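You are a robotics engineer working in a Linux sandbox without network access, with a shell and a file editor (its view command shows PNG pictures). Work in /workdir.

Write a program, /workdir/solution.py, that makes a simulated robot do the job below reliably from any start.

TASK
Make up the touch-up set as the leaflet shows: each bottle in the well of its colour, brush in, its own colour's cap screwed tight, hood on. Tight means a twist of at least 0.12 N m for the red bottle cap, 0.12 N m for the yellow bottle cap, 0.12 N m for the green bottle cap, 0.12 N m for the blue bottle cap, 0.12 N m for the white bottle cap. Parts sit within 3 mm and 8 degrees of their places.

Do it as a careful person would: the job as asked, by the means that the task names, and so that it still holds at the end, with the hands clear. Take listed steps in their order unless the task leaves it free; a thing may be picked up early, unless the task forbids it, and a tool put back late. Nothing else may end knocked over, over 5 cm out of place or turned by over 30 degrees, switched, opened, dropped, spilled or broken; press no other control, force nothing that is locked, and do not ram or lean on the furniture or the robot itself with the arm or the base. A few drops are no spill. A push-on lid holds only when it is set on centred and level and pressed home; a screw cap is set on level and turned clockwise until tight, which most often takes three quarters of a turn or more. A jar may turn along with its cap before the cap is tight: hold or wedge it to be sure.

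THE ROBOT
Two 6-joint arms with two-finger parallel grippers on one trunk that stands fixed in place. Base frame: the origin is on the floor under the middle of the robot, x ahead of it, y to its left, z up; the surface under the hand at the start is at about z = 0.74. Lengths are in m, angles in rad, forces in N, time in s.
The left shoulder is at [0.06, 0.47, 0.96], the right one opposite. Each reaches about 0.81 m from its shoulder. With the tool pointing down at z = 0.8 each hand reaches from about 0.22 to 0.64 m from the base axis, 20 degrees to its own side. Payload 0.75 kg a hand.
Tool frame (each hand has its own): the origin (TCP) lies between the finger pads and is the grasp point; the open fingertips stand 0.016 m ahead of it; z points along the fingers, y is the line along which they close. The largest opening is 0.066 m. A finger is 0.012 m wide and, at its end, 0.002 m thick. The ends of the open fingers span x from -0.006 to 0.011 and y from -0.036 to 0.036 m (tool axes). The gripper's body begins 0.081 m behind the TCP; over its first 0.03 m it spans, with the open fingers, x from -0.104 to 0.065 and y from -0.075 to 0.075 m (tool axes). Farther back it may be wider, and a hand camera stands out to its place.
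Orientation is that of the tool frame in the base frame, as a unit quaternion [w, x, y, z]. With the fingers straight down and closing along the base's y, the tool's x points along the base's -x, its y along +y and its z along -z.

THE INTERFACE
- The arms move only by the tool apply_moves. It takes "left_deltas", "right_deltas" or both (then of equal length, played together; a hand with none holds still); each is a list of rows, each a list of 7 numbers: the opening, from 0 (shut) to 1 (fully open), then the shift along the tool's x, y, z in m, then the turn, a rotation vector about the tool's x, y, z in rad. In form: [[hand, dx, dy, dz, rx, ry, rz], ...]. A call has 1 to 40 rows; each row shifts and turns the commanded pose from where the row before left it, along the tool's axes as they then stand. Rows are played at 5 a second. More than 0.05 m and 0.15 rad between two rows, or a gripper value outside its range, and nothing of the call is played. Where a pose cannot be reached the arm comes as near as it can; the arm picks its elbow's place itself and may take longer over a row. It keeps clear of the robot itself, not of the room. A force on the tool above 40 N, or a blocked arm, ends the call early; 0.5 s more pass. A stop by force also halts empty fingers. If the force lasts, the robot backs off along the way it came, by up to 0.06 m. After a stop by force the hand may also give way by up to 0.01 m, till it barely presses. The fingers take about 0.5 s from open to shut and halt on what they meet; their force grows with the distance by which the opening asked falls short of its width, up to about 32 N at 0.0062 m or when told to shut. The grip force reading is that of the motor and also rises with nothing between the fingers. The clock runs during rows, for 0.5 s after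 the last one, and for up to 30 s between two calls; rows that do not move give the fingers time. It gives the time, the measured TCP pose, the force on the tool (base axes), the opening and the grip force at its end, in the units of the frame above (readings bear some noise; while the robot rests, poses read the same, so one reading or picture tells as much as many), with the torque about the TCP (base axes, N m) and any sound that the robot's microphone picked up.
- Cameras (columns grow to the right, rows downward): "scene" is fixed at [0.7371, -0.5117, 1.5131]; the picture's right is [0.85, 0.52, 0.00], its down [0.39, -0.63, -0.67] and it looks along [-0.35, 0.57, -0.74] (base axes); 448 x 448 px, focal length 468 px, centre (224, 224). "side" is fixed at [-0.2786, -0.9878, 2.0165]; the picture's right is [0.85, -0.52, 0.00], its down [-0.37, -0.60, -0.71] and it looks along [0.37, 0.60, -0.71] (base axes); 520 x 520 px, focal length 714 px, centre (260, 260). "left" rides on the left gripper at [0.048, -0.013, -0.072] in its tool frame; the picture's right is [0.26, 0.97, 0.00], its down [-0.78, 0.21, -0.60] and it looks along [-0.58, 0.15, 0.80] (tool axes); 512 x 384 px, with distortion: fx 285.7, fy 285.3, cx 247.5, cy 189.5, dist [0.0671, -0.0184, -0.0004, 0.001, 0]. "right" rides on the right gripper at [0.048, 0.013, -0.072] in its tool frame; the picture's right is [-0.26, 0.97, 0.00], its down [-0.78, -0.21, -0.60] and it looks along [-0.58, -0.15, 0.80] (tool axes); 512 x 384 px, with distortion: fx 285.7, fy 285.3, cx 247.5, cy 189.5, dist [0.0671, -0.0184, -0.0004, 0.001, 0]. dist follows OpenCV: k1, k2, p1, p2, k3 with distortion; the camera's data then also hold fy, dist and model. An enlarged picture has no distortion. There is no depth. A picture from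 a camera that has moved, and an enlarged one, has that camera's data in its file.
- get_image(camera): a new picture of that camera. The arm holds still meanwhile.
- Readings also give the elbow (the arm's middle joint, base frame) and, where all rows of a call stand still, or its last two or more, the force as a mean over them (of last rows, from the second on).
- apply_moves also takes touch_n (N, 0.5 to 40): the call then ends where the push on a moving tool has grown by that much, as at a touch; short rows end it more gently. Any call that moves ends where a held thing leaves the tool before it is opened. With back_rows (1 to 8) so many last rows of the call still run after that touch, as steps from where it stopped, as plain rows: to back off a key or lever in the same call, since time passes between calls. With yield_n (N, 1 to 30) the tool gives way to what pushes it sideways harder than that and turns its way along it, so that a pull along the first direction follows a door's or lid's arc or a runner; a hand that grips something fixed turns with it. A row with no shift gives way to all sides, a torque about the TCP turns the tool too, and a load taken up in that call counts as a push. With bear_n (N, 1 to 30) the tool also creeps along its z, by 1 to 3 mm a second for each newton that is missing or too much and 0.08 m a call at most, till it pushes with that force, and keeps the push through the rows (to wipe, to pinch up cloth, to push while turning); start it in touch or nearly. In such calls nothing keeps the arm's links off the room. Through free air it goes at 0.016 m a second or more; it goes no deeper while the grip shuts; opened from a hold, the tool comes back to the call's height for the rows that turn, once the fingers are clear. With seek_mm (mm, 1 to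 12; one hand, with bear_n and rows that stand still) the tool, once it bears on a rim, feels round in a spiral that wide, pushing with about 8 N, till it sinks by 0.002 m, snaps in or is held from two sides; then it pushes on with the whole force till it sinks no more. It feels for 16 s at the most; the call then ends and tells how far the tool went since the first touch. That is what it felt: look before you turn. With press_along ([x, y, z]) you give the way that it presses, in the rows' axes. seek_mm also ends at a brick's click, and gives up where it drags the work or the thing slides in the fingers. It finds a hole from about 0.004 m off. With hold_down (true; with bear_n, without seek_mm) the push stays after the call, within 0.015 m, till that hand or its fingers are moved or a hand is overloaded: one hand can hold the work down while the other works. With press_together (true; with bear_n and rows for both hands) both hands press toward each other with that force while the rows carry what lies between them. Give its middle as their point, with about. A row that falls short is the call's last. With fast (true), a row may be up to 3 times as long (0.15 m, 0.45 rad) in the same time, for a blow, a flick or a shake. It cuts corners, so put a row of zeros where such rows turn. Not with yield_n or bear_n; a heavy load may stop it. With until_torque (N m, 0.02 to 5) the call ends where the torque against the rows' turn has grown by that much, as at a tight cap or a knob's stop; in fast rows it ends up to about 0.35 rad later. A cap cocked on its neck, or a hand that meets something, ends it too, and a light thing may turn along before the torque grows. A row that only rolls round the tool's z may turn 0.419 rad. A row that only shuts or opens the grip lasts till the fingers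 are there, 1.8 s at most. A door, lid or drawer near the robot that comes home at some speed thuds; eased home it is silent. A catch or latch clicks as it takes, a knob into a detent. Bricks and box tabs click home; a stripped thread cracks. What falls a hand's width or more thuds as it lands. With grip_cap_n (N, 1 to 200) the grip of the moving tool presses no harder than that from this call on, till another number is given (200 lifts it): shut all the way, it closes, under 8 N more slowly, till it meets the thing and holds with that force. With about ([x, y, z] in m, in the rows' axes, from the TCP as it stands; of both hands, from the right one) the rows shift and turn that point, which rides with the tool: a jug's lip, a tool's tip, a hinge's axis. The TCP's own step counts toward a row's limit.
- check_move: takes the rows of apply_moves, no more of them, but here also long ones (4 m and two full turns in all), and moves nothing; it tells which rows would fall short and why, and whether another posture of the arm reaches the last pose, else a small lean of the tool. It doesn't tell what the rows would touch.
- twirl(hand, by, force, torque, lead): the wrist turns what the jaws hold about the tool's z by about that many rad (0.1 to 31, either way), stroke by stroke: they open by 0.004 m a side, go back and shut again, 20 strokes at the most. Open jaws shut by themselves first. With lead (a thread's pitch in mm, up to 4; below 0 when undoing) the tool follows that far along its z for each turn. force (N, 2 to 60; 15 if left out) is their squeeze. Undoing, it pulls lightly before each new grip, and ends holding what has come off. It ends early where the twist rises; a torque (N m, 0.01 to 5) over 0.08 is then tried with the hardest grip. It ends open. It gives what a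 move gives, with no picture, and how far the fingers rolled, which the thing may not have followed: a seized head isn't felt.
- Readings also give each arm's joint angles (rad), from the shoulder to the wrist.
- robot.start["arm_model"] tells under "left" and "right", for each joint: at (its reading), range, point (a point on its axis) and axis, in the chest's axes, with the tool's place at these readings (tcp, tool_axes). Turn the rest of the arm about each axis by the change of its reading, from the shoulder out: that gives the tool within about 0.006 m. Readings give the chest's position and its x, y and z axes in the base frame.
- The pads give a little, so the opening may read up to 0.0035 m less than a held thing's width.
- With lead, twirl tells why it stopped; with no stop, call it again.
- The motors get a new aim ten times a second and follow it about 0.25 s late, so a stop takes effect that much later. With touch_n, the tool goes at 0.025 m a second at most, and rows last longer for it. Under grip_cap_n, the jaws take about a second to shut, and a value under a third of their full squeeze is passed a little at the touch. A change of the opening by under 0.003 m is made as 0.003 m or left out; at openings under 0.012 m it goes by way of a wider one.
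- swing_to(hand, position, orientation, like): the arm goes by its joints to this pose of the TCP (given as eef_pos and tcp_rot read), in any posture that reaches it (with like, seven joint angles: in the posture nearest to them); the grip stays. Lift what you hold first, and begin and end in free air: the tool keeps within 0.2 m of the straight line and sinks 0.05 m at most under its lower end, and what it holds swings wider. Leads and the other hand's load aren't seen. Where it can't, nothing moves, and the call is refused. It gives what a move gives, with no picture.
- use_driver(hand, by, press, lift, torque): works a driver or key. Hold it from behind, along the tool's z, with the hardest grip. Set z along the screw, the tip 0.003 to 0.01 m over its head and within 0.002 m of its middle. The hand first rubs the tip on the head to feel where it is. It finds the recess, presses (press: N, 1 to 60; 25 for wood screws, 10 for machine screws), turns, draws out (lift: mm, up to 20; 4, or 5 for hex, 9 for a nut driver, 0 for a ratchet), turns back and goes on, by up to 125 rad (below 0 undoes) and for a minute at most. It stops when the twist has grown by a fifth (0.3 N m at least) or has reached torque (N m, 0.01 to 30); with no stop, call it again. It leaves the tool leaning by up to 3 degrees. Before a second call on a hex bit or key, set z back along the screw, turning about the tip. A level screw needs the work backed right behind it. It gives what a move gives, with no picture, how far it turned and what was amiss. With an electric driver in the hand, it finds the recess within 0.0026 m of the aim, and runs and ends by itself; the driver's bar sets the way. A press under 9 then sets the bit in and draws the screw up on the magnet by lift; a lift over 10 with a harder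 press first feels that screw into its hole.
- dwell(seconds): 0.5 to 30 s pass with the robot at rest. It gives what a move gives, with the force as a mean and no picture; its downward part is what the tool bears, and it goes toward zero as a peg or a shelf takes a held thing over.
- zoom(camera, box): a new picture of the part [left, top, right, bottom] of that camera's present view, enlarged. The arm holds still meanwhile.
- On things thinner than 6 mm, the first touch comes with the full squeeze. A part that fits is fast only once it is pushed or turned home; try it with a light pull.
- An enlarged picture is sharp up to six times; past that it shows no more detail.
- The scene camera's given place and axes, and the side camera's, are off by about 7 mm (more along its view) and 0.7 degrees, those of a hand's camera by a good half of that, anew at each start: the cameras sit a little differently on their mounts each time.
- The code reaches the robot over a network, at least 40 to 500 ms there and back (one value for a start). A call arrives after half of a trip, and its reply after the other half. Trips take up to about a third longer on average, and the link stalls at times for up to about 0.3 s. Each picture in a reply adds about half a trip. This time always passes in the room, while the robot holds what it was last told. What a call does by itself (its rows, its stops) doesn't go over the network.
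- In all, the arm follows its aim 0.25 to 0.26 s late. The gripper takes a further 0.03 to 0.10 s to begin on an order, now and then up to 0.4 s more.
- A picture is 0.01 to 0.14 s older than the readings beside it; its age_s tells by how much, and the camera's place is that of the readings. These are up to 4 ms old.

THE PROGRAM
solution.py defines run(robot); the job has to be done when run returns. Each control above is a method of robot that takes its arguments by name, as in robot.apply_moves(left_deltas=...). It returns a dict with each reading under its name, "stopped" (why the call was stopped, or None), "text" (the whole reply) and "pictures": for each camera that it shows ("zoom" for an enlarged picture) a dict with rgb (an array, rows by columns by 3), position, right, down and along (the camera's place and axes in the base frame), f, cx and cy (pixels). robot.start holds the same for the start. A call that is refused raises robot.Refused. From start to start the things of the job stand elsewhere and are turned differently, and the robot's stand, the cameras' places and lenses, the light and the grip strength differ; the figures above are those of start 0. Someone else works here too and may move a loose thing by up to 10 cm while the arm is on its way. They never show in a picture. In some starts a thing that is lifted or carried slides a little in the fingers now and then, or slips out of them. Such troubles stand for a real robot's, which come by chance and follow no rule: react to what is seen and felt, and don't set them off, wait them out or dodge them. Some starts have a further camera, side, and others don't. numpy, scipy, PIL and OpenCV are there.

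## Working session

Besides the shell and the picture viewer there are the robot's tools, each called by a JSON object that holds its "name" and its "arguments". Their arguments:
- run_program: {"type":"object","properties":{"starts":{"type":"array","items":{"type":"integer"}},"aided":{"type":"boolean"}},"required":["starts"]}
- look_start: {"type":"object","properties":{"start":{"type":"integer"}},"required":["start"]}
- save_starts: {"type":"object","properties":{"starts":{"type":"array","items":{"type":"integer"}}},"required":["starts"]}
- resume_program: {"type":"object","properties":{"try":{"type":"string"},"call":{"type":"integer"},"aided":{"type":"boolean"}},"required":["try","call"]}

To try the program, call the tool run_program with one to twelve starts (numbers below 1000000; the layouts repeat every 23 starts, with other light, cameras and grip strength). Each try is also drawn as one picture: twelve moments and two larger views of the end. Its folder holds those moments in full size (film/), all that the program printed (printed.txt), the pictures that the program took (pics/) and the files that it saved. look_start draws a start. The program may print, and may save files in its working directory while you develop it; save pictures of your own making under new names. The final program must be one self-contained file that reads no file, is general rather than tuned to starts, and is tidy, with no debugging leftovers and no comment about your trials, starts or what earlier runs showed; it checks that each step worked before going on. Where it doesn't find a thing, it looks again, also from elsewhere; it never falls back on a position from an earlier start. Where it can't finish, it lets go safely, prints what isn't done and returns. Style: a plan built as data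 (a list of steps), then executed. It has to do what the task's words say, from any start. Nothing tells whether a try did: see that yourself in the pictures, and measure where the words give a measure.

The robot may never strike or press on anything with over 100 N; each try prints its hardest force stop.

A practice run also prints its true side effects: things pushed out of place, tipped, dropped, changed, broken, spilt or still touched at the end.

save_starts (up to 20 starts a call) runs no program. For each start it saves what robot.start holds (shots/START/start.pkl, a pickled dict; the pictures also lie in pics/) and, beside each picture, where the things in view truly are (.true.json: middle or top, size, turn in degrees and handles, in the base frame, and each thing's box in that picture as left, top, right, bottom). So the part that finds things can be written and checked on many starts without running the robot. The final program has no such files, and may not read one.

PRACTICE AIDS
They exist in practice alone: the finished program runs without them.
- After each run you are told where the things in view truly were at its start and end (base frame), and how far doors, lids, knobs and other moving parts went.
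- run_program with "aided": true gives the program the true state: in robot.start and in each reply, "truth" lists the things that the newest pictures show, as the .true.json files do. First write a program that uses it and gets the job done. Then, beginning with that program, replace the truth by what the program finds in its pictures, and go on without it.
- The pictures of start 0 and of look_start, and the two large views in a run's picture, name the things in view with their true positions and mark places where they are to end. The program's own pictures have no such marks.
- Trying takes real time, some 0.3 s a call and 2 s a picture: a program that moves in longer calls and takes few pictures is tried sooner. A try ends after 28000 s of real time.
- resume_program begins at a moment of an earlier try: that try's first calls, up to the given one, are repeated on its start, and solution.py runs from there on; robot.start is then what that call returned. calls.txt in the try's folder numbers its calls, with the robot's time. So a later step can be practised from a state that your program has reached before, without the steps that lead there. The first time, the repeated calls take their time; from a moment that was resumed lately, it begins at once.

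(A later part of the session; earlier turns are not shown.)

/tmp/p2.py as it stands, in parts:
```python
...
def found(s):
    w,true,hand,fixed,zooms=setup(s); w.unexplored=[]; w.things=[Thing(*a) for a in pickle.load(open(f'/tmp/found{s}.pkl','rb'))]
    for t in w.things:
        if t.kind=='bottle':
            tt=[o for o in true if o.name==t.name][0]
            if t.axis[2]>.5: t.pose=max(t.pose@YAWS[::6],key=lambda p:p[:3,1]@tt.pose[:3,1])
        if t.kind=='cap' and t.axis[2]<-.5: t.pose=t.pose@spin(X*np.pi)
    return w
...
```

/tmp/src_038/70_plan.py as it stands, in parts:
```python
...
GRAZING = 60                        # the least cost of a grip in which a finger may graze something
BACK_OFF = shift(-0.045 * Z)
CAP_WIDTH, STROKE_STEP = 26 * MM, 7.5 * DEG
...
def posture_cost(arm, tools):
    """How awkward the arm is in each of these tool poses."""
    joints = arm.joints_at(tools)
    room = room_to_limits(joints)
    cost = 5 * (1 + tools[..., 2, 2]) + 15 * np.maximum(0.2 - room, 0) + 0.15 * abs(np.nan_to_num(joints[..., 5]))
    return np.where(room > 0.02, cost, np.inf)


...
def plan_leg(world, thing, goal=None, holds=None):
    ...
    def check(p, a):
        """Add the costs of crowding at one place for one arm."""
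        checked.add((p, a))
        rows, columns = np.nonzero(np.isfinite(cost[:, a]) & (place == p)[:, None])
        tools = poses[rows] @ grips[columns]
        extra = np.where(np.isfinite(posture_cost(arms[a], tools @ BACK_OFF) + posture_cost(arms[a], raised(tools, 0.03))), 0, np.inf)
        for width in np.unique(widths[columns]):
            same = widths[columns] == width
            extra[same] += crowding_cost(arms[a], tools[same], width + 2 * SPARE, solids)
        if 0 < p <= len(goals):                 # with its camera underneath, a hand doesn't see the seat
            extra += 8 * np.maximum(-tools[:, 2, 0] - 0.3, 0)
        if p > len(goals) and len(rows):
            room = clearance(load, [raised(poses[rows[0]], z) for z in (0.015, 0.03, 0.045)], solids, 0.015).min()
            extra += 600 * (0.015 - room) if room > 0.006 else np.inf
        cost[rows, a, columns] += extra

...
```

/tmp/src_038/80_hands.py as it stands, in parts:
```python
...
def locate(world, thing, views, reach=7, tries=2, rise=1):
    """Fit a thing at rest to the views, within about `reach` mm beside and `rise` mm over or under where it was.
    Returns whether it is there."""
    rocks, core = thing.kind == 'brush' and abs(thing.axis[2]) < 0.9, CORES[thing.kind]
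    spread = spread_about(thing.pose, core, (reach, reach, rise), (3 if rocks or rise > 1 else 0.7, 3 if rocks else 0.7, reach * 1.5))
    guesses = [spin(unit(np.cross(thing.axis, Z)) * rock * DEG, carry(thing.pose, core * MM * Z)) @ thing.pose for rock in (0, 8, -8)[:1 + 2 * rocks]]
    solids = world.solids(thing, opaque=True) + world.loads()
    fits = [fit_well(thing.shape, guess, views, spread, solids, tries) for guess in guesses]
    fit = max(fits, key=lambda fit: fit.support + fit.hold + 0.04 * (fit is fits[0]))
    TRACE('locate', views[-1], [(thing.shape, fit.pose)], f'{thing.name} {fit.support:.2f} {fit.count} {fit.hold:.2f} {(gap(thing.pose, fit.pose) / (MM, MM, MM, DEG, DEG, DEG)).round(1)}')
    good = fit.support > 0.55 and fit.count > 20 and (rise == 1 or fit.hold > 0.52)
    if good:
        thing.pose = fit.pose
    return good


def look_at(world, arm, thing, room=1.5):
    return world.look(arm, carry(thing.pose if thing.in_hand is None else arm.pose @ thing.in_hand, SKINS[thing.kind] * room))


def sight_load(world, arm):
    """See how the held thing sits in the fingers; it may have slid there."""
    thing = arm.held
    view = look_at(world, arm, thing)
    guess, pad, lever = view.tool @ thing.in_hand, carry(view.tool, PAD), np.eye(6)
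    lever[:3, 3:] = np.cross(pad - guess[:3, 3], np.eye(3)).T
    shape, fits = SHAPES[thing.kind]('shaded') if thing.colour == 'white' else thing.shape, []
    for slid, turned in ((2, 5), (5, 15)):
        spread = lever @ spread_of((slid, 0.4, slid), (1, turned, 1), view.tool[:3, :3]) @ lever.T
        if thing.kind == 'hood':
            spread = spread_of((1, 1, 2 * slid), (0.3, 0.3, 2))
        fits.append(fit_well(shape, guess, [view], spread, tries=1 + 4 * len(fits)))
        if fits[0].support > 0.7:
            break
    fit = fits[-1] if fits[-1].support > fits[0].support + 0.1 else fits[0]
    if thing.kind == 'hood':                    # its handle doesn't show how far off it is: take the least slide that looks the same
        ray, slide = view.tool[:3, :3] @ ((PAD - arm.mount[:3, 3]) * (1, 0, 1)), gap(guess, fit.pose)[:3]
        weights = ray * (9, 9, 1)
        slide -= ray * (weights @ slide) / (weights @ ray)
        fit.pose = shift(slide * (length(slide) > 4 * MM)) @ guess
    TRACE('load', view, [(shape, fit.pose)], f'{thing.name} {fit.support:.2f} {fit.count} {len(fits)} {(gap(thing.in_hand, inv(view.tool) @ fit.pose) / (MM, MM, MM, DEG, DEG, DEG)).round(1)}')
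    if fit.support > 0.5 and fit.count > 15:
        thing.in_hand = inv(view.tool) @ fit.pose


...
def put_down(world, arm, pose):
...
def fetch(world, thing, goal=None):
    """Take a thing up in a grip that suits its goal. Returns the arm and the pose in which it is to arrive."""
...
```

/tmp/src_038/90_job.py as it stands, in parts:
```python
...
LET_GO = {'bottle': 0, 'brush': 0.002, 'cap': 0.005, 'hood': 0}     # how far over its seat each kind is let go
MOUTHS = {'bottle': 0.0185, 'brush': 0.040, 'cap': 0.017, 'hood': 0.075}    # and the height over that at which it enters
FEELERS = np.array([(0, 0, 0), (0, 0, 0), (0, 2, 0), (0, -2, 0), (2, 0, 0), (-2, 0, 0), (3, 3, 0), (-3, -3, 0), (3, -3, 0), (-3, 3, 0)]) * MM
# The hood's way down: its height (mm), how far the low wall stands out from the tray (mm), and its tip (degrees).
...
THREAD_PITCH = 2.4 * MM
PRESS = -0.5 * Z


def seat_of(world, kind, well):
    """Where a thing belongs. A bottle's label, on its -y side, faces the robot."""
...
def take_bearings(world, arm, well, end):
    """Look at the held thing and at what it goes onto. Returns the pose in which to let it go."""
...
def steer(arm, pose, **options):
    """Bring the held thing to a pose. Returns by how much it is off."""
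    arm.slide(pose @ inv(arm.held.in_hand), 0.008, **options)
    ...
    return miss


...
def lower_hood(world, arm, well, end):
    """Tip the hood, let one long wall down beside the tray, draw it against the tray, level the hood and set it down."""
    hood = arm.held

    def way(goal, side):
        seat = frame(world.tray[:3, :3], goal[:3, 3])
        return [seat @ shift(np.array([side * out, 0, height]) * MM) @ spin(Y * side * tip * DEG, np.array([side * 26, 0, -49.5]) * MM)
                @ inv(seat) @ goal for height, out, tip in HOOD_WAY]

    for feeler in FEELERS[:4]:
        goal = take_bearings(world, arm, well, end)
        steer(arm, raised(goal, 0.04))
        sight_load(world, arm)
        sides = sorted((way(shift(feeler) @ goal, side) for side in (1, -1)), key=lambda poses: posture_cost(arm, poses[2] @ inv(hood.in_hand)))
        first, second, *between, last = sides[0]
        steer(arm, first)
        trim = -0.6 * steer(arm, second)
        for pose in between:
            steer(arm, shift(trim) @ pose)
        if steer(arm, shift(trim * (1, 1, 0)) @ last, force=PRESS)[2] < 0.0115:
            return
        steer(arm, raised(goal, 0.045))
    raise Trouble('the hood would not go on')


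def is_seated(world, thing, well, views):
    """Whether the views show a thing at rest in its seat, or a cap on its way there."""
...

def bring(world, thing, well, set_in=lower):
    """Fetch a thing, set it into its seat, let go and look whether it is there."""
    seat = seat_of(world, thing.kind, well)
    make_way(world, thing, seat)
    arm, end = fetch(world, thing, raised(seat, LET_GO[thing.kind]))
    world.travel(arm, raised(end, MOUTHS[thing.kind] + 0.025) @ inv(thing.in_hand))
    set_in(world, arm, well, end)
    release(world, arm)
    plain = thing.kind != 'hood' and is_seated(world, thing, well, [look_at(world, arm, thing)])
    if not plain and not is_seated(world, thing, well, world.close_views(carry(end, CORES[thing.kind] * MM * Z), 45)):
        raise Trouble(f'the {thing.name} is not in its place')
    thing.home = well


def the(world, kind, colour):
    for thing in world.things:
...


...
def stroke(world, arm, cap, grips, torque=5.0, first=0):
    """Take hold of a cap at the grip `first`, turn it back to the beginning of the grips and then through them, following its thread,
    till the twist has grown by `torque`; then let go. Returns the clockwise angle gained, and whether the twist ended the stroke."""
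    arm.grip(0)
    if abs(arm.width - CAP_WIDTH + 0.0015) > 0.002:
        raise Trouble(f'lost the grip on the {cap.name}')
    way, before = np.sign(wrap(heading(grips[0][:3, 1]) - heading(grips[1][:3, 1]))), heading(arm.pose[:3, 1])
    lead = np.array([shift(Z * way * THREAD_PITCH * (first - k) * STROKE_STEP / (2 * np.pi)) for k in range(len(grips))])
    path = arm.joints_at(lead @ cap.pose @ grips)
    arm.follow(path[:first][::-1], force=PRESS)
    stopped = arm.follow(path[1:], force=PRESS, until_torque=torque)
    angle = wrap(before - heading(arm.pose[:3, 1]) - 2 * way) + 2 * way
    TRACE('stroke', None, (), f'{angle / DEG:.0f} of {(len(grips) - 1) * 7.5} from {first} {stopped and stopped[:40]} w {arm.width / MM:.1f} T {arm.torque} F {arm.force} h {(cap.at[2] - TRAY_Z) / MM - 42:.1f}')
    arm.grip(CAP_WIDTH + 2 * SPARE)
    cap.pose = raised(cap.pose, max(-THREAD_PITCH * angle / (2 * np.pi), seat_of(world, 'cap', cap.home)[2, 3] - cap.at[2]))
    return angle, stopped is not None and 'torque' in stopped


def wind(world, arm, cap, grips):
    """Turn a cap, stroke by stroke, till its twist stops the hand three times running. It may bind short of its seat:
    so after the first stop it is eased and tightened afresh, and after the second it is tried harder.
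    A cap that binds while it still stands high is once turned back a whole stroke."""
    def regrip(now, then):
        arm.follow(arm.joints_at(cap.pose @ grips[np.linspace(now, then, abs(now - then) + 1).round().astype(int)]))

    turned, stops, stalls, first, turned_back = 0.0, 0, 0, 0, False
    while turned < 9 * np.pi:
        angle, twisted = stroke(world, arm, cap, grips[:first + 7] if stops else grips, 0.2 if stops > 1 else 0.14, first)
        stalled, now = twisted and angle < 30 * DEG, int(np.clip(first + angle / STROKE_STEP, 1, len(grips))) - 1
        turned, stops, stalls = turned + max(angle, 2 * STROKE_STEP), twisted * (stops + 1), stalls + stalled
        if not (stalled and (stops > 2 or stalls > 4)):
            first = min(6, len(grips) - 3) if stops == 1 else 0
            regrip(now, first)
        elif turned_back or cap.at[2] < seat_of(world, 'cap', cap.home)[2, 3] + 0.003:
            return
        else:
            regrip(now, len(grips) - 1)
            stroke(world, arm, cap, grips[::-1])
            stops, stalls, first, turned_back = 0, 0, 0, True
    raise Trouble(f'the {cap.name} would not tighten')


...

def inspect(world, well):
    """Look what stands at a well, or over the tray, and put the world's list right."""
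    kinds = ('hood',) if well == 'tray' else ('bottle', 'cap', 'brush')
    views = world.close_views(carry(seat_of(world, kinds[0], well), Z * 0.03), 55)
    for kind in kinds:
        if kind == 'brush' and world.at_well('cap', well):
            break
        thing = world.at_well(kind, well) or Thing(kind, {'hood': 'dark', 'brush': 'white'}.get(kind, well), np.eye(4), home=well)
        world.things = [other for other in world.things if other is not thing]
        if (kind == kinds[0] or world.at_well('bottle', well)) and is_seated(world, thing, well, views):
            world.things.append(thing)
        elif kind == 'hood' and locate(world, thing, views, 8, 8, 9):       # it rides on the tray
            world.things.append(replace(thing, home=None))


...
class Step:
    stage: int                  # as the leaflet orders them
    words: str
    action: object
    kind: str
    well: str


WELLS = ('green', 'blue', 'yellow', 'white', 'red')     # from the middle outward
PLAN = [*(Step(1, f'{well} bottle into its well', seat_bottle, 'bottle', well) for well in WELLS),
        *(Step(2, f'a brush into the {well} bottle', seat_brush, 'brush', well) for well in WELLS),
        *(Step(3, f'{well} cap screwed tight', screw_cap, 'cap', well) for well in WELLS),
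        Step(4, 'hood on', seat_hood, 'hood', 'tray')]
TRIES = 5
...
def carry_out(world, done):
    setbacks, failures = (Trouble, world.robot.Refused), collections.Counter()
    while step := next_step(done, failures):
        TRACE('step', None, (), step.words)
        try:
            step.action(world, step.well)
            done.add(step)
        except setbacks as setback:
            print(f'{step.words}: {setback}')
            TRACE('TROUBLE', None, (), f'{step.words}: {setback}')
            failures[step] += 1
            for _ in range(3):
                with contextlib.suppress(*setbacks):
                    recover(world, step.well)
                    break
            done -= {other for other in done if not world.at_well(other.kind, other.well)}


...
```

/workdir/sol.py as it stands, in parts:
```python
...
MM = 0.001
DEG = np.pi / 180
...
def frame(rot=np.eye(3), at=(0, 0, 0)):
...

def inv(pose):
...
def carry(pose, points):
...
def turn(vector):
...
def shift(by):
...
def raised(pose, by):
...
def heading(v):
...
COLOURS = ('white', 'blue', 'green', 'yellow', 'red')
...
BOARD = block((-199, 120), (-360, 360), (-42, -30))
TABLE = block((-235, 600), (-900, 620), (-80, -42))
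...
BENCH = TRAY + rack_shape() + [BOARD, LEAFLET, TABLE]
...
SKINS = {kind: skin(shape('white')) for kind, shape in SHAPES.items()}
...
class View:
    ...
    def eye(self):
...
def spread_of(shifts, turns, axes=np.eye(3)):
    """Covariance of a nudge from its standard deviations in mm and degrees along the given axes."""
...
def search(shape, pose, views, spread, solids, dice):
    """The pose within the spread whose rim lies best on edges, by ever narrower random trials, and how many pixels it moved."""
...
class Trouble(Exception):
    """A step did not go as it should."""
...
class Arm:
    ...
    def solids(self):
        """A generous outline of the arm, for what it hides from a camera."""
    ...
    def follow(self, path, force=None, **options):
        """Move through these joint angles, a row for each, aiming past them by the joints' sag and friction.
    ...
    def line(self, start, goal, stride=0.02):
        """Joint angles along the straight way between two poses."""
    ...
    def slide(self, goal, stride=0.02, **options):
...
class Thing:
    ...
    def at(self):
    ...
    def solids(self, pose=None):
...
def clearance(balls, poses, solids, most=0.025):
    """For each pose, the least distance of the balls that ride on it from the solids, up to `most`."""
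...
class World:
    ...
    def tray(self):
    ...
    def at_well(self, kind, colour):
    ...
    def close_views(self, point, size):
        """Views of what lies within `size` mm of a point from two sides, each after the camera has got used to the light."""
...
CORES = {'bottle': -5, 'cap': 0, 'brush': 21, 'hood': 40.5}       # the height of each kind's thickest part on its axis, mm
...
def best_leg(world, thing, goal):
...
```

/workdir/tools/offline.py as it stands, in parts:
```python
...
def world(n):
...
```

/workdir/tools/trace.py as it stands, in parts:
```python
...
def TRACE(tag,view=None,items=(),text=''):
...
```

```bash
cd /workdir; python - <<'EOF'
import re
def sub(path, old, new):
    s=open(path).read(); assert s.count(old)==1,(path,old,s.count(old)); open(path,'w').write(s.replace(old,new))
J='src/90_job.py'; H='src/80_hands.py'; P='src/70_plan.py'
# A
sub(J,"PRESS = -0.5 * Z\n","PRESS, BEAR = -0.5 * Z, -7 * Z              # N: to set a thing down, and to keep a bottle in its well under the cap\n")
sub(J,"""    arm.follow(path[:first][::-1], force=PRESS)
    stopped = arm.follow(path[1:], force=PRESS, until_torque=torque)""","""    arm.follow(path[:first][::-1], force=BEAR)
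    stopped = arm.follow(path[1:], force=BEAR, until_torque=torque)""")
sub(J,"""stops the hand three times running. It may bind short of its seat:
    so after the first stop it is eased and tightened afresh, and after the second it is tried harder.""",
"""stops the hand four times running. It may bind short of its seat:
    so after the first two stops it is eased and tightened afresh, and after the third it is tried as it stands.""")
sub(J,"grips[:first + 7] if stops else grips, 0.2 if stops > 1 else 0.14, first)","grips[:first + 6] if stops else grips, 0.2 if stops else 0.14, first)")
sub(J,"""        if not (stalled and (stops > 2 or stalls > 4)):
            first = min(6, len(grips) - 3) if stops == 1 else 0""","""        if not (stalled and (stops > 3 or stalls > 5)):
            first = min({1: 6, 2: 3}.get(stops, 0), len(grips) - 3)""")
# B
sub(J,'''def bring(world, thing, well, set_in=lower):''','''def check_seat(world, arm, thing, well):
    """Look whether a thing is in its seat: from where the hand is, and in doubt from two sides."""
    core = carry(seat_of(world, thing.kind, well), CORES[thing.kind] * MM * Z)
    plain = thing.kind != 'hood' and is_seated(world, thing, well, [look_at(world, arm, thing)])
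    if not plain and not is_seated(world, thing, well, world.close_views(core, 45)):
        raise Trouble(f'the {thing.name} is not in its place')


def bring(world, thing, well, set_in=lower):''')
sub(J,"""    plain = thing.kind != 'hood' and is_seated(world, thing, well, [look_at(world, arm, thing)])
    if not plain and not is_seated(world, thing, well, world.close_views(carry(end, CORES[thing.kind] * MM * Z), 45)):
        raise Trouble(f'the {thing.name} is not in its place')
    thing.home = well""","""    check_seat(world, arm, thing, well)
    thing.home = well""")
sub(J,"""    wind(world, arm, cap, grips)
    arm.slide(arm.pose @ BACK_OFF)
""","""    wind(world, arm, cap, grips)
    arm.slide(arm.pose @ BACK_OFF)
    check_seat(world, arm, cap, well)
    cap.pose = seat_of(world, 'cap', well)
""")
sub(J,"""    for kind in kinds:
        if kind == 'brush' and world.at_well('cap', well):
            break
        thing = world.at_well(kind, well) or Thing(kind, {'hood': 'dark', 'brush': 'white'}.get(kind, well), np.eye(4), home=well)
        world.things = [other for other in world.things if other is not thing]
        if (kind == kinds[0] or world.at_well('bottle', well)) and is_seated(world, thing, well, views):
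            world.things.append(thing)
        elif kind == 'hood' and locate(world, thing, views, 8, 8, 9):       # it rides on the tray
            world.things.append(replace(thing, home=None))
""","""    for kind in kinds:
        thing = world.at_well(kind, well) or Thing(kind, {'hood': 'dark', 'brush': 'white'}.get(kind, well), np.eye(4), home=well)
        world.things = [other for other in world.things if other is not thing]
        if kind == 'brush' and world.at_well('cap', well):                  # the cap hides it
            world.things.append(replace(thing, pose=seat_of(world, kind, well)))
        elif (kind == kinds[0] or world.at_well('bottle', well)) and is_seated(world, thing, well, views):
            world.things.append(thing)
        elif kind == 'hood' and locate(world, thing, views, 8, 8, 9) and thing.at[2] > seat_of(world, kind, well)[2, 3] - 0.004:
            world.things.append(replace(thing, home=None))                  # it rides on the tray
""")
# C
sub(H,"good = fit.support > 0.55 and fit.count > 20 and (rise == 1 or fit.hold > 0.52)","good = fit.support > (0.55 if rise == 1 else 0.62) and fit.count > 20")
# D
sub(H,'''it may have slid there."""
    thing = arm.held
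''','''it may have slid there. The hood's plain handle doesn't show that."""
    thing = arm.held
    if thing.kind == 'hood':
        return
''')
sub(H,"""        if thing.kind == 'hood':
            spread = spread_of((1, 1, 2 * slid), (0.3, 0.3, 2))
""","")
s=open(H).read(); a=s.index("    if thing.kind == 'hood':                    # its handle"); b=s.index("    TRACE('load'"); open(H,'w').write(s[:a]+s[b:])
sub(J,"""    for feeler in FEELERS[:4]:
        goal = take_bearings(world, arm, well, end)
        steer(arm, raised(goal, 0.04))
        sight_load(world, arm)
        sides = sorted((way(shift(feeler) @ goal, side) for side in (1, -1)), key=lambda poses: posture_cost(arm, poses[2] @ inv(hood.in_hand)))
        first, second, *between, last = sides[0]
""","""    for _ in range(2):
        goal = take_bearings(world, arm, well, end)
        steer(arm, raised(goal, 0.04))
        first, second, *between, last = min(way(goal, 1), way(goal, -1), key=lambda poses: posture_cost(arm, poses[2] @ inv(hood.in_hand)))
""")
sub(J,'''def inspect(world, well):''','''def level_hood(world):
    """Set the hood down on a free spot, as it may have come to lean on something."""
    hood = the(world, 'hood', 'dark')
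    if not hood.home:
        put_down(world, *fetch(world, hood))


def inspect(world, well):''')
sub(J,"""    well: str


WELLS""","""    well: str
    remedy: object = None       # what to do before trying it again


WELLS""")
sub(J,"seat_hood, 'hood', 'tray')]","seat_hood, 'hood', 'tray', level_hood)]")
sub(J,"""            step.action(world, step.well)
""","""            if step.remedy and failures[step]:
                step.remedy(world)
            step.action(world, step.well)
""")
sub(J,"""MOUTHS = {'bottle': 0.0185, 'brush': 0.040, 'cap': 0.017, 'hood': 0.075}    # and the height over that at which it enters
""","")
sub(P,"""BACK_OFF = shift""","""MOUTHS = {'bottle': 0.0185, 'brush': 0.040, 'cap': 0.017, 'hood': 0.075}    # how far each kind goes down into its place
BACK_OFF = shift""")
sub(P,"""        extra = np.where(np.isfinite(posture_cost(arms[a], tools @ BACK_OFF) + posture_cost(arms[a], raised(tools, 0.03))), 0, np.inf)
""","""        above = raised(tools, 0.03 + MOUTHS[thing.kind] * (0 < p <= len(goals)))
        extra = np.where(np.isfinite(posture_cost(arms[a], tools @ BACK_OFF) + posture_cost(arms[a], above)), 0, np.inf)
""")
sub(P,"if room > 0.006 else np.inf","if room > 0.008 else np.inf")
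EOF
cat tools/offline.py; cat /tmp/p2.py; cat tools/both.sh; cat tools/build.sh; cat tools/trace.py
```

```text
# offline world from saved shots (truth), for planner checks
import pickle,json,glob,sys,time,os
sys.path.insert(0,'/workdir')
import sol; from sol import *
np.set_printoptions(precision=3,suppress=True,linewidth=200)
OFF={}
def tpose(t): return frame(Rotation.from_euler('ZX',[t['yaw'],t['tilt']],degrees=True).as_matrix(),t['centre'])
def truth(n):
    out=[]
    for s in (n%23,n%23+23):
      for f in sorted(glob.glob(f'/workdir/shots/{s}/pics/*.true.json')):
        d=json.load(open(f)); L=d if isinstance(d,list) else [v for v in d.values() if isinstance(v,list)][0]
        for t in L:
            n_=t['name']; kind='bottle' if 'touch-up bottle' in n_ else 'cap' if 'bottle cap' in n_ else 'brush' if 'brush insert' in n_ else 'hood' if 'hood' in n_ else None
            if kind is None: continue
            P=tpose(t)
            if kind=='hood': P=P@spin(Z*np.pi/2)
            col=n_.split()[0] if kind in('bottle','cap') else 'dark' if kind=='hood' else 'white'
            if not any(o.kind==kind and (length(o.at-P[:3,3])<.012 or kind!='brush' and o.colour==col) for o in out): out.append(Thing(kind,col,P))
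    return out
class Fake:
    def __init__(s,n): s.start=pickle.load(open(f'/workdir/shots/{n}/start.pkl','rb'))
def tray_of(n):
    h=[t for t in truth(n) if t.kind=='hood'][0]
    if n%23==15: return shift((.535,.13,TRAY_Z))
    if n%23 in (4,19): h.pose=shift((0,-.05,0))@h.pose
    return shift((.485+.05*round((h.at[0]-.57)/.05),.03+.05*round((h.at[1]-.03)/.05),TRAY_Z))
def world(n):
    w=World(Fake(n)); w.things=truth(n); w.calibration.tray=tray_of(n); return w
import sys; sys.path.insert(0,'/workdir/tools')
from recs import *
out=[]; sol.TRACE=lambda tag,v=None,i=(),t='': out.append(t)
def found(s):
    w,true,hand,fixed,zooms=setup(s); w.unexplored=[]; w.things=[Thing(*a) for a in pickle.load(open(f'/tmp/found{s}.pkl','rb'))]
    for t in w.things:
        if t.kind=='bottle':
            tt=[o for o in true if o.name==t.name][0]
            if t.axis[2]>.5: t.pose=max(t.pose@YAWS[::6],key=lambda p:p[:3,1]@tt.pose[:3,1])
        if t.kind=='cap' and t.axis[2]<-.5: t.pose=t.pose@spin(X*np.pi)
    return w
if __name__=='__main__':
  for s in map(int,sys.argv[1:]):
    w=found(s); line=[]; t0=time.time()
    for kind in ('bottle','brush','cap','hood'):
        for k in (2,1,3,0,4)[:1 if kind=='hood' else 5]:
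            c=COLOURS[k]; goal=seat_of(w,kind,c)
            t=[t for t in w.things if t.kind==kind and t.home is None and (kind in('brush','hood') or t.colour==c)][0]; out.clear()
            try: leg=plan_leg(w,t,goal); o=out[-1].split(); cost=float(o[len(t.name.split())]); n=out[-1].count('|')+1; line.append((f'{n}' if cost<18*n else f'{n}({cost:.0f})')+'u'*bool(leg.last and leg.tool(leg.end)[2,0]<-.4))
            except Trouble as e: line.append(f'!!{t.name}{(carry(inv(w.tray),t.at)/MM).round()}')
            t.pose=goal; t.home=c
            if kind=='cap':
                try: a,g=plan_strokes(w,t); line[-1]+=f'/{len(g)}'
                except Trouble: line[-1]+='/!!'
        line.append('|')
    print(s,f'L{s%23} {time.time()-t0:.0f}s',' '.join(line))
#!/bin/bash
# both.sh script a b : run script on starts a..b in two processes
export OMP_NUM_THREADS=1 OPENBLAS_NUM_THREADS=1
python3 $1 $(seq $2 2 $3) > /tmp/a.txt 2>&1 & python3 $1 $(seq $(($2+1)) 2 $3) > /tmp/b.txt 2>&1; wait; cat /tmp/a.txt /tmp/b.txt | sort -s -n -k1,1 | cut -c1-330
#!/bin/bash
# build.sh            -> solution.py = final program
# build.sh exp.py     -> solution.py = program + experiment (redefines run)
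cd /workdir
python3 - "$@" <<'P'
import glob,sys
s='\n\n'.join(open(f).read().rstrip('\n')+'\n' for f in sorted(glob.glob('src/*.py')))
open('sol.py','w').write(s)
for a in sys.argv[1:]: s+='\n\n'+open(a).read()
open('solution.py','w').write(s)
P
python3 -m py_compile solution.py
# ---- development tracing (appended to experiments only)
import os, pickle, time, sys, traceback
np.set_printoptions(precision=4,suppress=True,linewidth=200)
os.makedirs('tr',exist_ok=True); os.makedirs('ck',exist_ok=True); _log=open('log.txt','w',buffering=1); _n=[0]; _t=[0,0]; _truth={'last':[],'fixed':[]}; import resource; _G={}
def LOG(*a): print('[%d %.0fs cpu%.0f]'%(_t[1],_t[0],time.process_time()),*a,file=_log)
def tpose(t):
    return frame(Rotation.from_euler('ZX',[t['yaw'],t['tilt']],degrees=True).as_matrix(),t['centre'])
def tkind(t):
    n=t['name']; return 'bottle' if 'touch-up bottle' in n else 'cap' if 'cap' in n else 'brush' if 'brush' in n else 'hood' if 'hood' in n else None
def told(thing,pool=None,at=None):
    at=thing.at if at is None else at
    ts=[t for t in (pool or _truth['last']) if tkind(t)==thing.kind and (thing.kind in('brush','hood') or thing.colour in t['name']) and 'centre' in t]
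    if not ts: return 'untold'
    t=min(ts,key=lambda t:length(np.array(t['centre'])-at))
    return 'true-est %s yaw %.0f tilt %.0f'%(((np.array(t['centre'])-at)/MM).round(1),t['yaw'],t['tilt'])
def TRACE(tag,view=None,items=(),text=''):
    if isinstance(view,World):
        LOG(tag,'tray',(view.tray[:3,3]/MM).round(1),round(heading(view.tray[:3,0])/DEG,2),'missing',missing(view))
        for t in view.things: LOG('   ',t.name,t.home,(t.at/MM).round(),'axis',t.axis.round(2),told(t,_truth.get('fixed')))
        return
    if tag=='step':
        f=sys._getframe(1).f_locals
        save((f['world'],f['done']),'ck/%04d'%_t[1])
    if tag in('locate','load') and items:
        th=sys._getframe(1).f_locals['thing']; text+=' | '+told(th,None,items[0][1][:3,3])
    if view is None: return LOG(tag,text)
    _n[0]+=1; im=np.clip(view.rgb,0,255).astype(np.uint8)[:,:,::-1].copy()
    for k,(shape,pose) in enumerate(items):
        P,N,L=outline(shape,pose,view,(),200)
        for u in view.project(P)[0]: cv2.circle(im,tuple((u*16).astype(int)),8,((255,0,255),(0,255,0),(0,0,255))[min(k,2)],-1,cv2.LINE_AA,4)
    t='%d %s %s'%(_n[0],tag,text); cv2.putText(im,t,(3,14),0,.45,(0,0,0),3); cv2.putText(im,t,(3,14),0,.45,(0,255,255),1)
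    cv2.imwrite('tr/%04d.jpg'%_n[0],im,[1,85]); LOG('pic',t)
_tl=open('truth.pkl','wb')
class Spy:
    def __init__(s,r): s.r=r; s.start=r.start; s.Refused=r.Refused; s.see(r.start,'start',{})
    def see(s,out,name,kw):
        _t[0]=out.get('t',_t[0])
        if 'truth' in out and out.get('pictures'):
            _truth['last']=out['truth']; pickle.dump((_t[1],_t[0],out['truth']),_tl); _tl.flush()
            if name=='start': _truth['fixed']=list(out['truth'])
            elif kw.get('camera') in('scene','side'):
                for t in out['truth']:
                    if tkind(t) in('bottle','cap','hood'): _truth['fixed']=[o for o in _truth['fixed'] if o['name']!=t['name']]
                    _truth['fixed'].append(t)
    def __getattr__(s,name):
        def f(**kw):
            try: out=getattr(s.r,name)(**kw)
            except s.Refused as e: _t[1]+=1; LOG('REFUSED',name,e); raise
            _t[1]+=1; s.see(out,name,kw)
            if out.get('stopped') and 'torque' not in out['stopped']: LOG('STOPPED',name,out['stopped'])
            if out.get('sound') or 'sound' in out.get('text','').lower(): LOG('SOUND',[l for l in out['text'].split('\n') if 'sound' in l.lower()])
            return out
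        return f
def fmt(d): return np.r_[d[:3]/MM,d[3:]/DEG].round(1)
_rec=open('plays.pkl','wb'); _play=Arm.play
def play(s,aims,**o):
    a0,r0=s.aim,s.reading; out=_play(s,aims,**o)
    pickle.dump(dict(k='play',n=_t[1],t=_t[0],side=s.side,aim0=a0,r0=r0,aims=np.array(aims),r=s.reading,F=s.force,T=s.torque,o=o,w=s.width,held=s.held and s.held.kind,stop=out,habit=s.habit.copy(),fn=[sys._getframe(i).f_code.co_name for i in (1,2,3)]),_rec); _rec.flush(); return out
Arm.play=play
def save(obj,name):
    class P(pickle.Pickler):
        def persistent_id(s,o):
            if isinstance(o,Spy): return 'ROBOT'
            if isinstance(o,Step): return 'STEP%d'%PLAN.index(o)
            if isinstance(o,type) and globals().get(o.__name__) is o and o.__module__==World.__module__: return o.__name__
    with open(name+'.pkl','wb') as f: P(f,2).dump((obj,_t[1],_G['start']))
def load(path,robot):
    robot=Spy(robot)
    class U(pickle.Unpickler):
        def persistent_load(s,i): return robot if i=='ROBOT' else PLAN[int(i[4:])] if i.startswith('STEP') else globals()[i]
    obj,_t[1],start=U(open(path,'rb')).load(); robot.start=_G['start']=start
    return obj
def guarded(f,*a):
    try: return f(*a)
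    except Exception:
        LOG('CRASH',traceback.format_exc()); print('CRASH',traceback.format_exc()[-300:])
    finally: LOG('END rss',resource.getrusage(0).ru_maxrss>>10)
_run=run
def run(robot):
    _G['start']={'pictures':{k:{**p,'rgb':p['rgb'][:,:,:1]*0} for k,p in robot.start['pictures'].items()}}
    guarded(_run,Spy(robot))
```

```bash
cd /workdir; tools/build.sh tools/trace.py; time tools/both.sh /tmp/p2.py 100 122; cat tools/recs.py | head -40
```

```text
100 L8 20s 1 1 1 2 1 | 2(40) 1(18) 2 1(22) 1(27) | 1/16 1/16 1/24 1/18 2/28 | 1 |
101 L9 20s 1 1 1(21) 2 1 | 2(39) 1(20) 1(20) 1(18) 2 | 1/17 1/16 1/25 1/18 2/28 | 1 |
102 L10 12s 1 1 1 2 1 | 2 1(22) 1 1(19) 2(39) | 1/17 1/15 1/22 1/17 1/28 | 1 |
103 L11 24s 1 2 1 2 1 | 2 1(19) 2 1(22) 2(40) | 1/17 1/15 1/24 1/21 2/28 | 1 |
104 L12 11s 1 1 1 2 1 | 1 2(42) 1 1(19) 1(19) | 1/17 1/16 1/22 1/19 1/28 | 1 |
105 L13 20s 1 1 1 1(19)u 1 | 1(24) 1(20) 1(18) 1(24) 2(39) | 1/17 1/16 1/28 1/21 2/28 | 1 |
106 L14 13s 1 1 1 2 1 | 1(26) 1(24) 1(20) 2 1(22) | 1/17 1/15 1/25 1/19 2/28 | 1 |
107 L15 9s 1 2 1 1(24)u 1 | 2 1(18) 1(25) 1(19) 1(23) | 1/20 2/17 2/28 1/9 2/28 | 2 |
108 L16 13s 1 1(20)u 1 2 1 | 2(47) 1(20) 1(22) 1(22) 1(21) | 1/16 1/16 1/23 1/18 2/28 | 1 |
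109 L17 23s 1 1 1(18) 2 1 | 1(23) 2 1 2(39) 2 | 1/16 1/15 1/23 1/19 1/28 | 1 |
110 L18 33s 1 1 1 2 1 | 2 1(18) 2 1(19) 2 | 1/17 1/15 1/25 1/19 1u/28 | 1 |
111 L19 15s 1 2 2 2 1(19) | 2(46) 1 1 1(21) 2(39) | 1/17 1/16 1/20 1/18 2/28 | 1 |
112 L20 14s 1 1 1 2 1 | 1(22) 1(18) 2 1 2 | 1(18)u/17 1/16 1/22 1/18 1/28 | 1 |
113 L21 21s 1 1 1 1 1 | 1(19) 1(18) 2(41) 1(23) 2 | 1/17 1/16 1/22 1/18 2/28 | 1 |
114 L22 16s 1 1(23) 1 2 1 | 2 2(38) 2 2(41) 2 | 1/13 1/10 2/13 1/8 1/14 | 1 |
115 L0 21s 1 1 1 2 1 | 1(29) 2 1(20) 2 2(67) | 1/17 1/15 1/22 1/20 2/28 | 1 |
116 L1 21s 1 1 1 1u 1 | 1 2 1(23)u 2 2 | 1/21 1/17 2/28 1/16 2/28 | 1 |
117 L2 8s 1 2 1 2 1 | 1(22) 2 1(20) 1(23) 1 | 1/13 1/14 2/15 1/14 2/21 | 1 |
118 L3 11s 1 1 1 1 1 | 2 1(26) 1(26) 1(26) 2 | 1/28 1/23 2/28 1/13 1/28 | 1 |
119 L4 25s 1 1 1 1 1 | 1(18) 1 1(21) 2 2(42) | 1/16 1/16 1/23 1/19 2/28 | 1 |
120 L5 44s 1 1 1 1 1 | 2 2 2(37) 2 2(110) | 1/21 1/12 1/28 1/9 2/28 | 1 |
121 L6 14s 2 2 2 2 1 | 2(37) 1(22) 2 2(43) 2 | 1/8 1/10 1/13 1/13 2/13 | 1(29) |
122 L7 37s 1 1 1 2 1 | 1 1(18) 2 2(43) 2 | 1/17 1/16 1/24 1/19 2/28 | 1 |
# load survey records offline
import sys; sys.path.insert(0,'/workdir/tools')
from offline import *
import sol
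def rec_of(s): return pickle.load(open(sorted(glob.glob(f'/workdir/runs/*_start{s}/rec.pkl'))[-1],'rb'))
def unpack(d,w=None):
    v=View.__new__(View); v.__dict__.update(d); v.rgb=d['rgb'].astype(np.float32); v.screens=[]
    if 'arm' in d and w: v.arm=w.arms[d['arm']]; w.aligned(v)
    return v
def sheet(ims,cols,out='/tmp/m.png',scale=1):
    ims=[cv2.resize(np.clip(i,0,255).astype(np.uint8),None,fx=scale,fy=scale,interpolation=cv2.INTER_AREA) for i in ims]
    h=max(i.shape[0] for i in ims); wd=max(i.shape[1] for i in ims); W=np.zeros((h*-(-len(ims)//cols),wd*cols,3),np.uint8)
    for k,i in enumerate(ims): W[k//cols*h:k//cols*h+i.shape[0],k%cols*wd:k%cols*wd+i.shape[1]]=i if i.ndim==3 else i[...,None]
    cv2.imwrite(out,W[:,:,::-1])
def things_of(r):
    out=[]
    for t in r['truth'][::-1]:
        n_=t['name']; kind='bottle' if 'touch-up bottle' in n_ else 'cap' if 'bottle cap' in n_ else 'brush' if 'brush insert' in n_ else 'hood' if 'hood' in n_ else None
        if kind is None: continue
        P=tpose(t)
        if kind=='hood': P=P@spin(Z*np.pi/2)
        col=n_.split()[0] if kind in('bottle','cap') else 'dark' if kind=='hood' else 'white'
        if not any(o.kind==kind and (length(o.at-P[:3,3])<.008 or kind!='brush' and o.colour==col) for o in out): out.append(Thing(kind,col,P))
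    return out
def setup(s):
    r=rec_of(s); f=Fake.__new__(Fake); f.start=r['start']; w=World(f)
    for k,a in w.arms.items(): a.errors=r['errors'][k]; a.reading=r['park'][k]; a.width=.05
    w.calibration.tray=r['tray']; T=r['tray']@inv(tray_of(s))
    true=things_of(r)
    for t in true: t.pose=T@t.pose
    hand=[unpack(d,w) for d in r['hand']]; fixed=[]
    arms=[so for a in w.arms.values() for so in a.solids()]
    for k,(cam,d) in enumerate(r['fixed']):
        v=unpack(d); v.screens=arms; v.name=cam
        if k%4==0:
            fit=fit_shape(BENCH,w.tray,[v],spread_of(14,.8)); fit=fit_shape(BENCH,w.tray,[v],spread_of(14,.8),start=fit.pose,seek=False)
            w.fixed_cameras[cam]=w.tray@inv(fit.pose)@v.pose; ok=fit.support>.6 and fit.count>50
        v.pose=w.fixed_cameras[cam]
        if ok: fixed.append(v)
    zooms=[]
real	4m21.803s
user	6m55.365s
sys	0m2.331s
```

```bash
cd /workdir; cat > /tmp/bd.py <<'EOF'
exec(open('/tmp/p2.py').read().split("if __name__")[0])
im=np.full((760,1500,3),255,np.uint8)
def px(p): return (int(750-p[1]/MM*2),int(300-p[0]/MM*2))
for piece in BENCH[:-2]:
    b=piece.box; cv2.rectangle(im,px(b.min(0)),px(b.max(0)),(150,150,150),1)
for s in range(100,123):
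    w=found(s)
    for t in w.things:
        L=inv(w.tray)@t.pose
        if t.kind=='brush':
            cv2.line(im,px(carry(L,Z*.021)),px(carry(L,-Z*.027)),(0,0,200),2); cv2.circle(im,px(carry(L,Z*.021)),14,(0,0,200),1); cv2.putText(im,str(s%23),px(carry(L,Z*.021)),0,.4,(0,0,0),1)
        elif t.kind=='cap': cv2.circle(im,px(L[:3,3]),26,(0,170,0),1)
        elif t.kind=='bottle': cv2.circle(im,px(L[:3,3]),30,(200,0,0),1)
cv2.imwrite('/tmp/m.png',im)
EOF
python3 /tmp/bd.py
```

```text
(no output)
```

View /tmp/m.png

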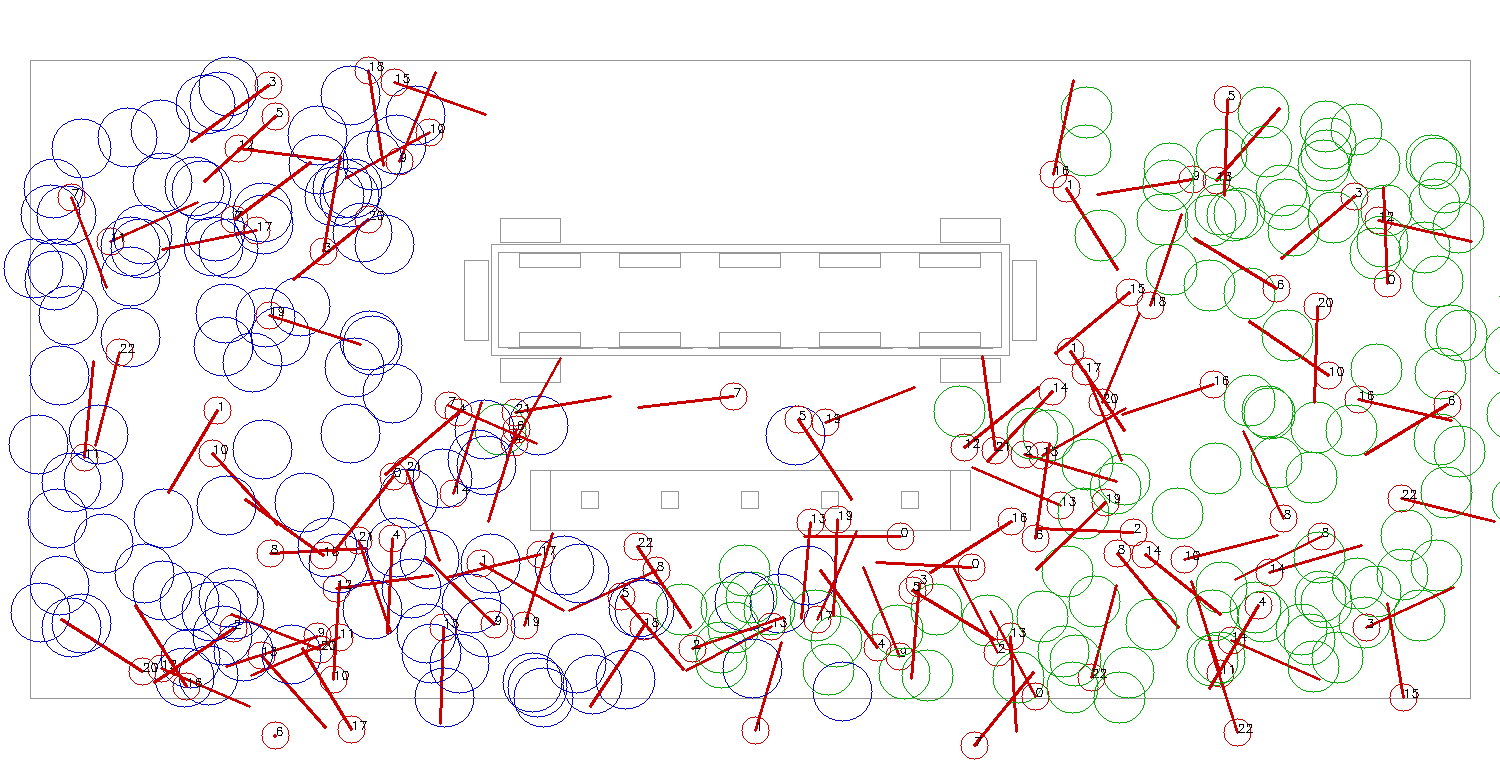

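```bash
cd /workdir; cat > /tmp/cn.py <<'EOF'
exec(open('/tmp/p2.py').read().split("if __name__")[0])
for s in map(int,sys.argv[1:]):
    w=found(s); w.things=[]
    for c in COLOURS: w.things.append(Thing('bottle',c,seat_of(w,'bottle',c),home=c))
    rng=np.random.default_rng(s); res=[]
    while len(res)<12:
        p=np.array([rng.uniform(-150,-20),rng.uniform(-160,160),-30+5.3])*MM
        P=w.tray@frame(turn(Z*rng.uniform(0,6.28))@turn(Y*82.5*DEG),p)
        if clearance(np.c_[SKINS['brush'],np.zeros(len(SKINS['brush']))],P,[so for so in w.solids() if so[0] not in (BOARD,TABLE)])[0]<0: continue
        b=Thing('brush','white',P); w.things.append(b); goal=seat_of(w,'brush','green')
        try: leg=best_leg(w,b,goal); r=f'{leg.cost:.0f}w{leg.width/MM:.0f}'
        except Cornered: r='NONE'
        w.things.remove(b); res.append(r)
        print(s,(p/MM).round()[:2],round(heading(P[:3,2])/DEG),r,flush=True)
EOF
time tools/both.sh /tmp/cn.py 100 109 > /tmp/cn.txt; wc -l /tmp/cn.txt; grep -c NONE /tmp/cn.txt; awk '{print $NF}' /tmp/cn.txt | sed 's/.*w/w/' | sort | uniq -c; grep -E "NONE|w12|w54| [0-9]{3}w" /tmp/cn.txt
```

```text
120 /tmp/cn.txt
16
     16 NONE
     23 w12
     69 w16
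     10 w4
      2 w8
100 [-41.  31.] 104 63w12
100 [-97. -35.] 47 NONE
101 [-75. -35.] 128 NONE
101 [-118.   22.] -15 136w4
101 [-98. -12.] 34 NONE
102 [-129.   28.] -63 136w12
102 [-71.  61.] 63 69w12
102 [-103.   20.] -31 NONE
102 [-105.   43.] -121 NONE
103 [-112.   52.] -108 NONE
103 [-93.  -6.] -94 135w16
103 [-123.  -30.] 58 170w12
103 [-70. -54.] 92 66w12
103 [-90.  42.] 87 137w16
103 [-133.   55.] 101 63w12
103 [-90.   6.] 59 NONE
104 [-41.  61.] 77 67w12
104 [-134.  -40.] -89 63w12
104 [-87. -43.] 95 NONE
104 [-115.   63.] 21 135w16
104 [-90.  68.] -64 NONE
104 [-104.  -40.] -141 101w16
104 [ -88. -121.] 178 64w12
105 [-84. -33.] 74 NONE
105 [-113.   18.] -96 133w12
105 [-124.  -75.] 117 68w12
105 [-83. -14.] 178 109w16
105 [-72.  92.] -96 69w12
105 [-101.  -39.] -130 NONE
105 [-105.   57.] -140 119w16
105 [-84.  45.] -132 NONE
105 [-106.   51.] 80 NONE
105 [-116.   18.] 60 NONE
105 [-73. 115.] -53 67w12
106 [-116.  -26.] 33 137w16
106 [-115.   13.] -114 141w12
106 [-136.   65.] -69 65w12
106 [-64. -79.] -47 102w16
107 [-44. -87.] 79 65w12
107 [-133.  -16.] 52 78w12
107 [-132.   51.] 65 68w12
108 [-104.  -83.] 27 NONE
108 [-126.  -49.] 80 65w12
108 [-68.  20.] 112 150w12
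108 [-110.  -49.] 95 69w12
109 [-79. 109.] -90 72w12
109 [-107.   32.] 70 NONE
109 [-92.  46.] -164 102w16
109 [-136.   50.] -85 63w12
real	6m30.744s
user	10m44.863s
sys	0m1.618s
```

```bash
cd /workdir; python3 - <<'EOF'
import glob,re,numpy as np
rows=[]
for f in sorted(glob.glob('runs/0[23]*_start*/log.txt')):
    if int(f[5:8])<27: continue
    L=open(f).read().split('\n')
    for i,l in enumerate(L):
        if 'at grip' in l:
            m=np.array(re.findall(r'-?\d+\.?\d*',l.split('at grip')[1]),float)
            t=L[i+1]
            mm=re.search(r'take (.*) width ([\d.-]+) of ([\d.]+)',t)
            if mm: rows.append((f[5:-8],mm[1].split()[-1],float(mm[2]),float(mm[3]),m))
for k in ('bottle','brush','cap','hood'):
    M=np.array([r[4] for r in rows if r[1]==k]); print(k,len(M),M.mean(0).round(1),M.std(0).round(1),np.percentile(np.linalg.norm(M[:,:3],axis=1),[50,90,99,100]).round(1))
for r in rows:
    if r[3]==12 or abs(r[2]-r[3]+1)>3.5 and r[3]!=12: print(r)
EOF
```

```text
bottle 296 [-0.   0.  -0.1 -0.  -0.  -0. ] [0.8 0.8 0.8 0.2 0.2 0.2] [1.  2.  3.7 6.1]
brush 354 [-0.1 -0.  -0.2  0.   0.  -0. ] [1.1 1.  1.1 0.2 0.2 0.2] [ 1.2  2.6  4.8 10.8]
cap 269 [-0.3 -0.1 -0.  -0.  -0.  -0. ] [1.5 1.2 1.4 0.2 0.3 0.2] [1.6 3.7 6.8 8.5]
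hood 79 [ 0.1  0.1 -0.1  0.1  0.   0.1] [0.9 1.  1.  0.2 0.2 0.2] [1.4 2.4 3.7 4.5]
('027_start211', 'brush', 0.0, 12.0, array([-0.8,  0.2, -1. , -0.1,  0.1,  0.2]))
('027_start214', 'brush', 14.4, 12.0, array([ 1.6, -1.2,  1.9, -0.3, -0.1,  0.3]))
('027_start222', 'hood', 0.0, 50.0, array([ 0. ,  0.6, -0.6, -0. ,  0.2,  0.3]))
('028_start230', 'brush', 10.8, 12.0, array([-1.2,  0.9,  0.3,  0.1, -0.3,  0.5]))
('033_start240', 'brush', 0.0, 16.0, array([-0.3,  1.5, -0.6,  0. , -0.3, -0.1]))
('038_start276', 'brush', 0.0, 12.0, array([-1.6,  1.6, -2.7,  0.4, -0. , -0.3]))
('038_start276', 'brush', 3.0, 13.7, array([ 6.7, -6. , -5.9, -0.5,  0.7, -0.6]))
('038_start291', 'hood', 0.0, 50.0, array([-0.7, -0.6, -0.9, -0.3,  0.1, -0. ]))
('038_start292', 'brush', 3.3, 8.1, array([-0.8,  0.8, -0.7,  0.2,  0.3, -0.1]))
```

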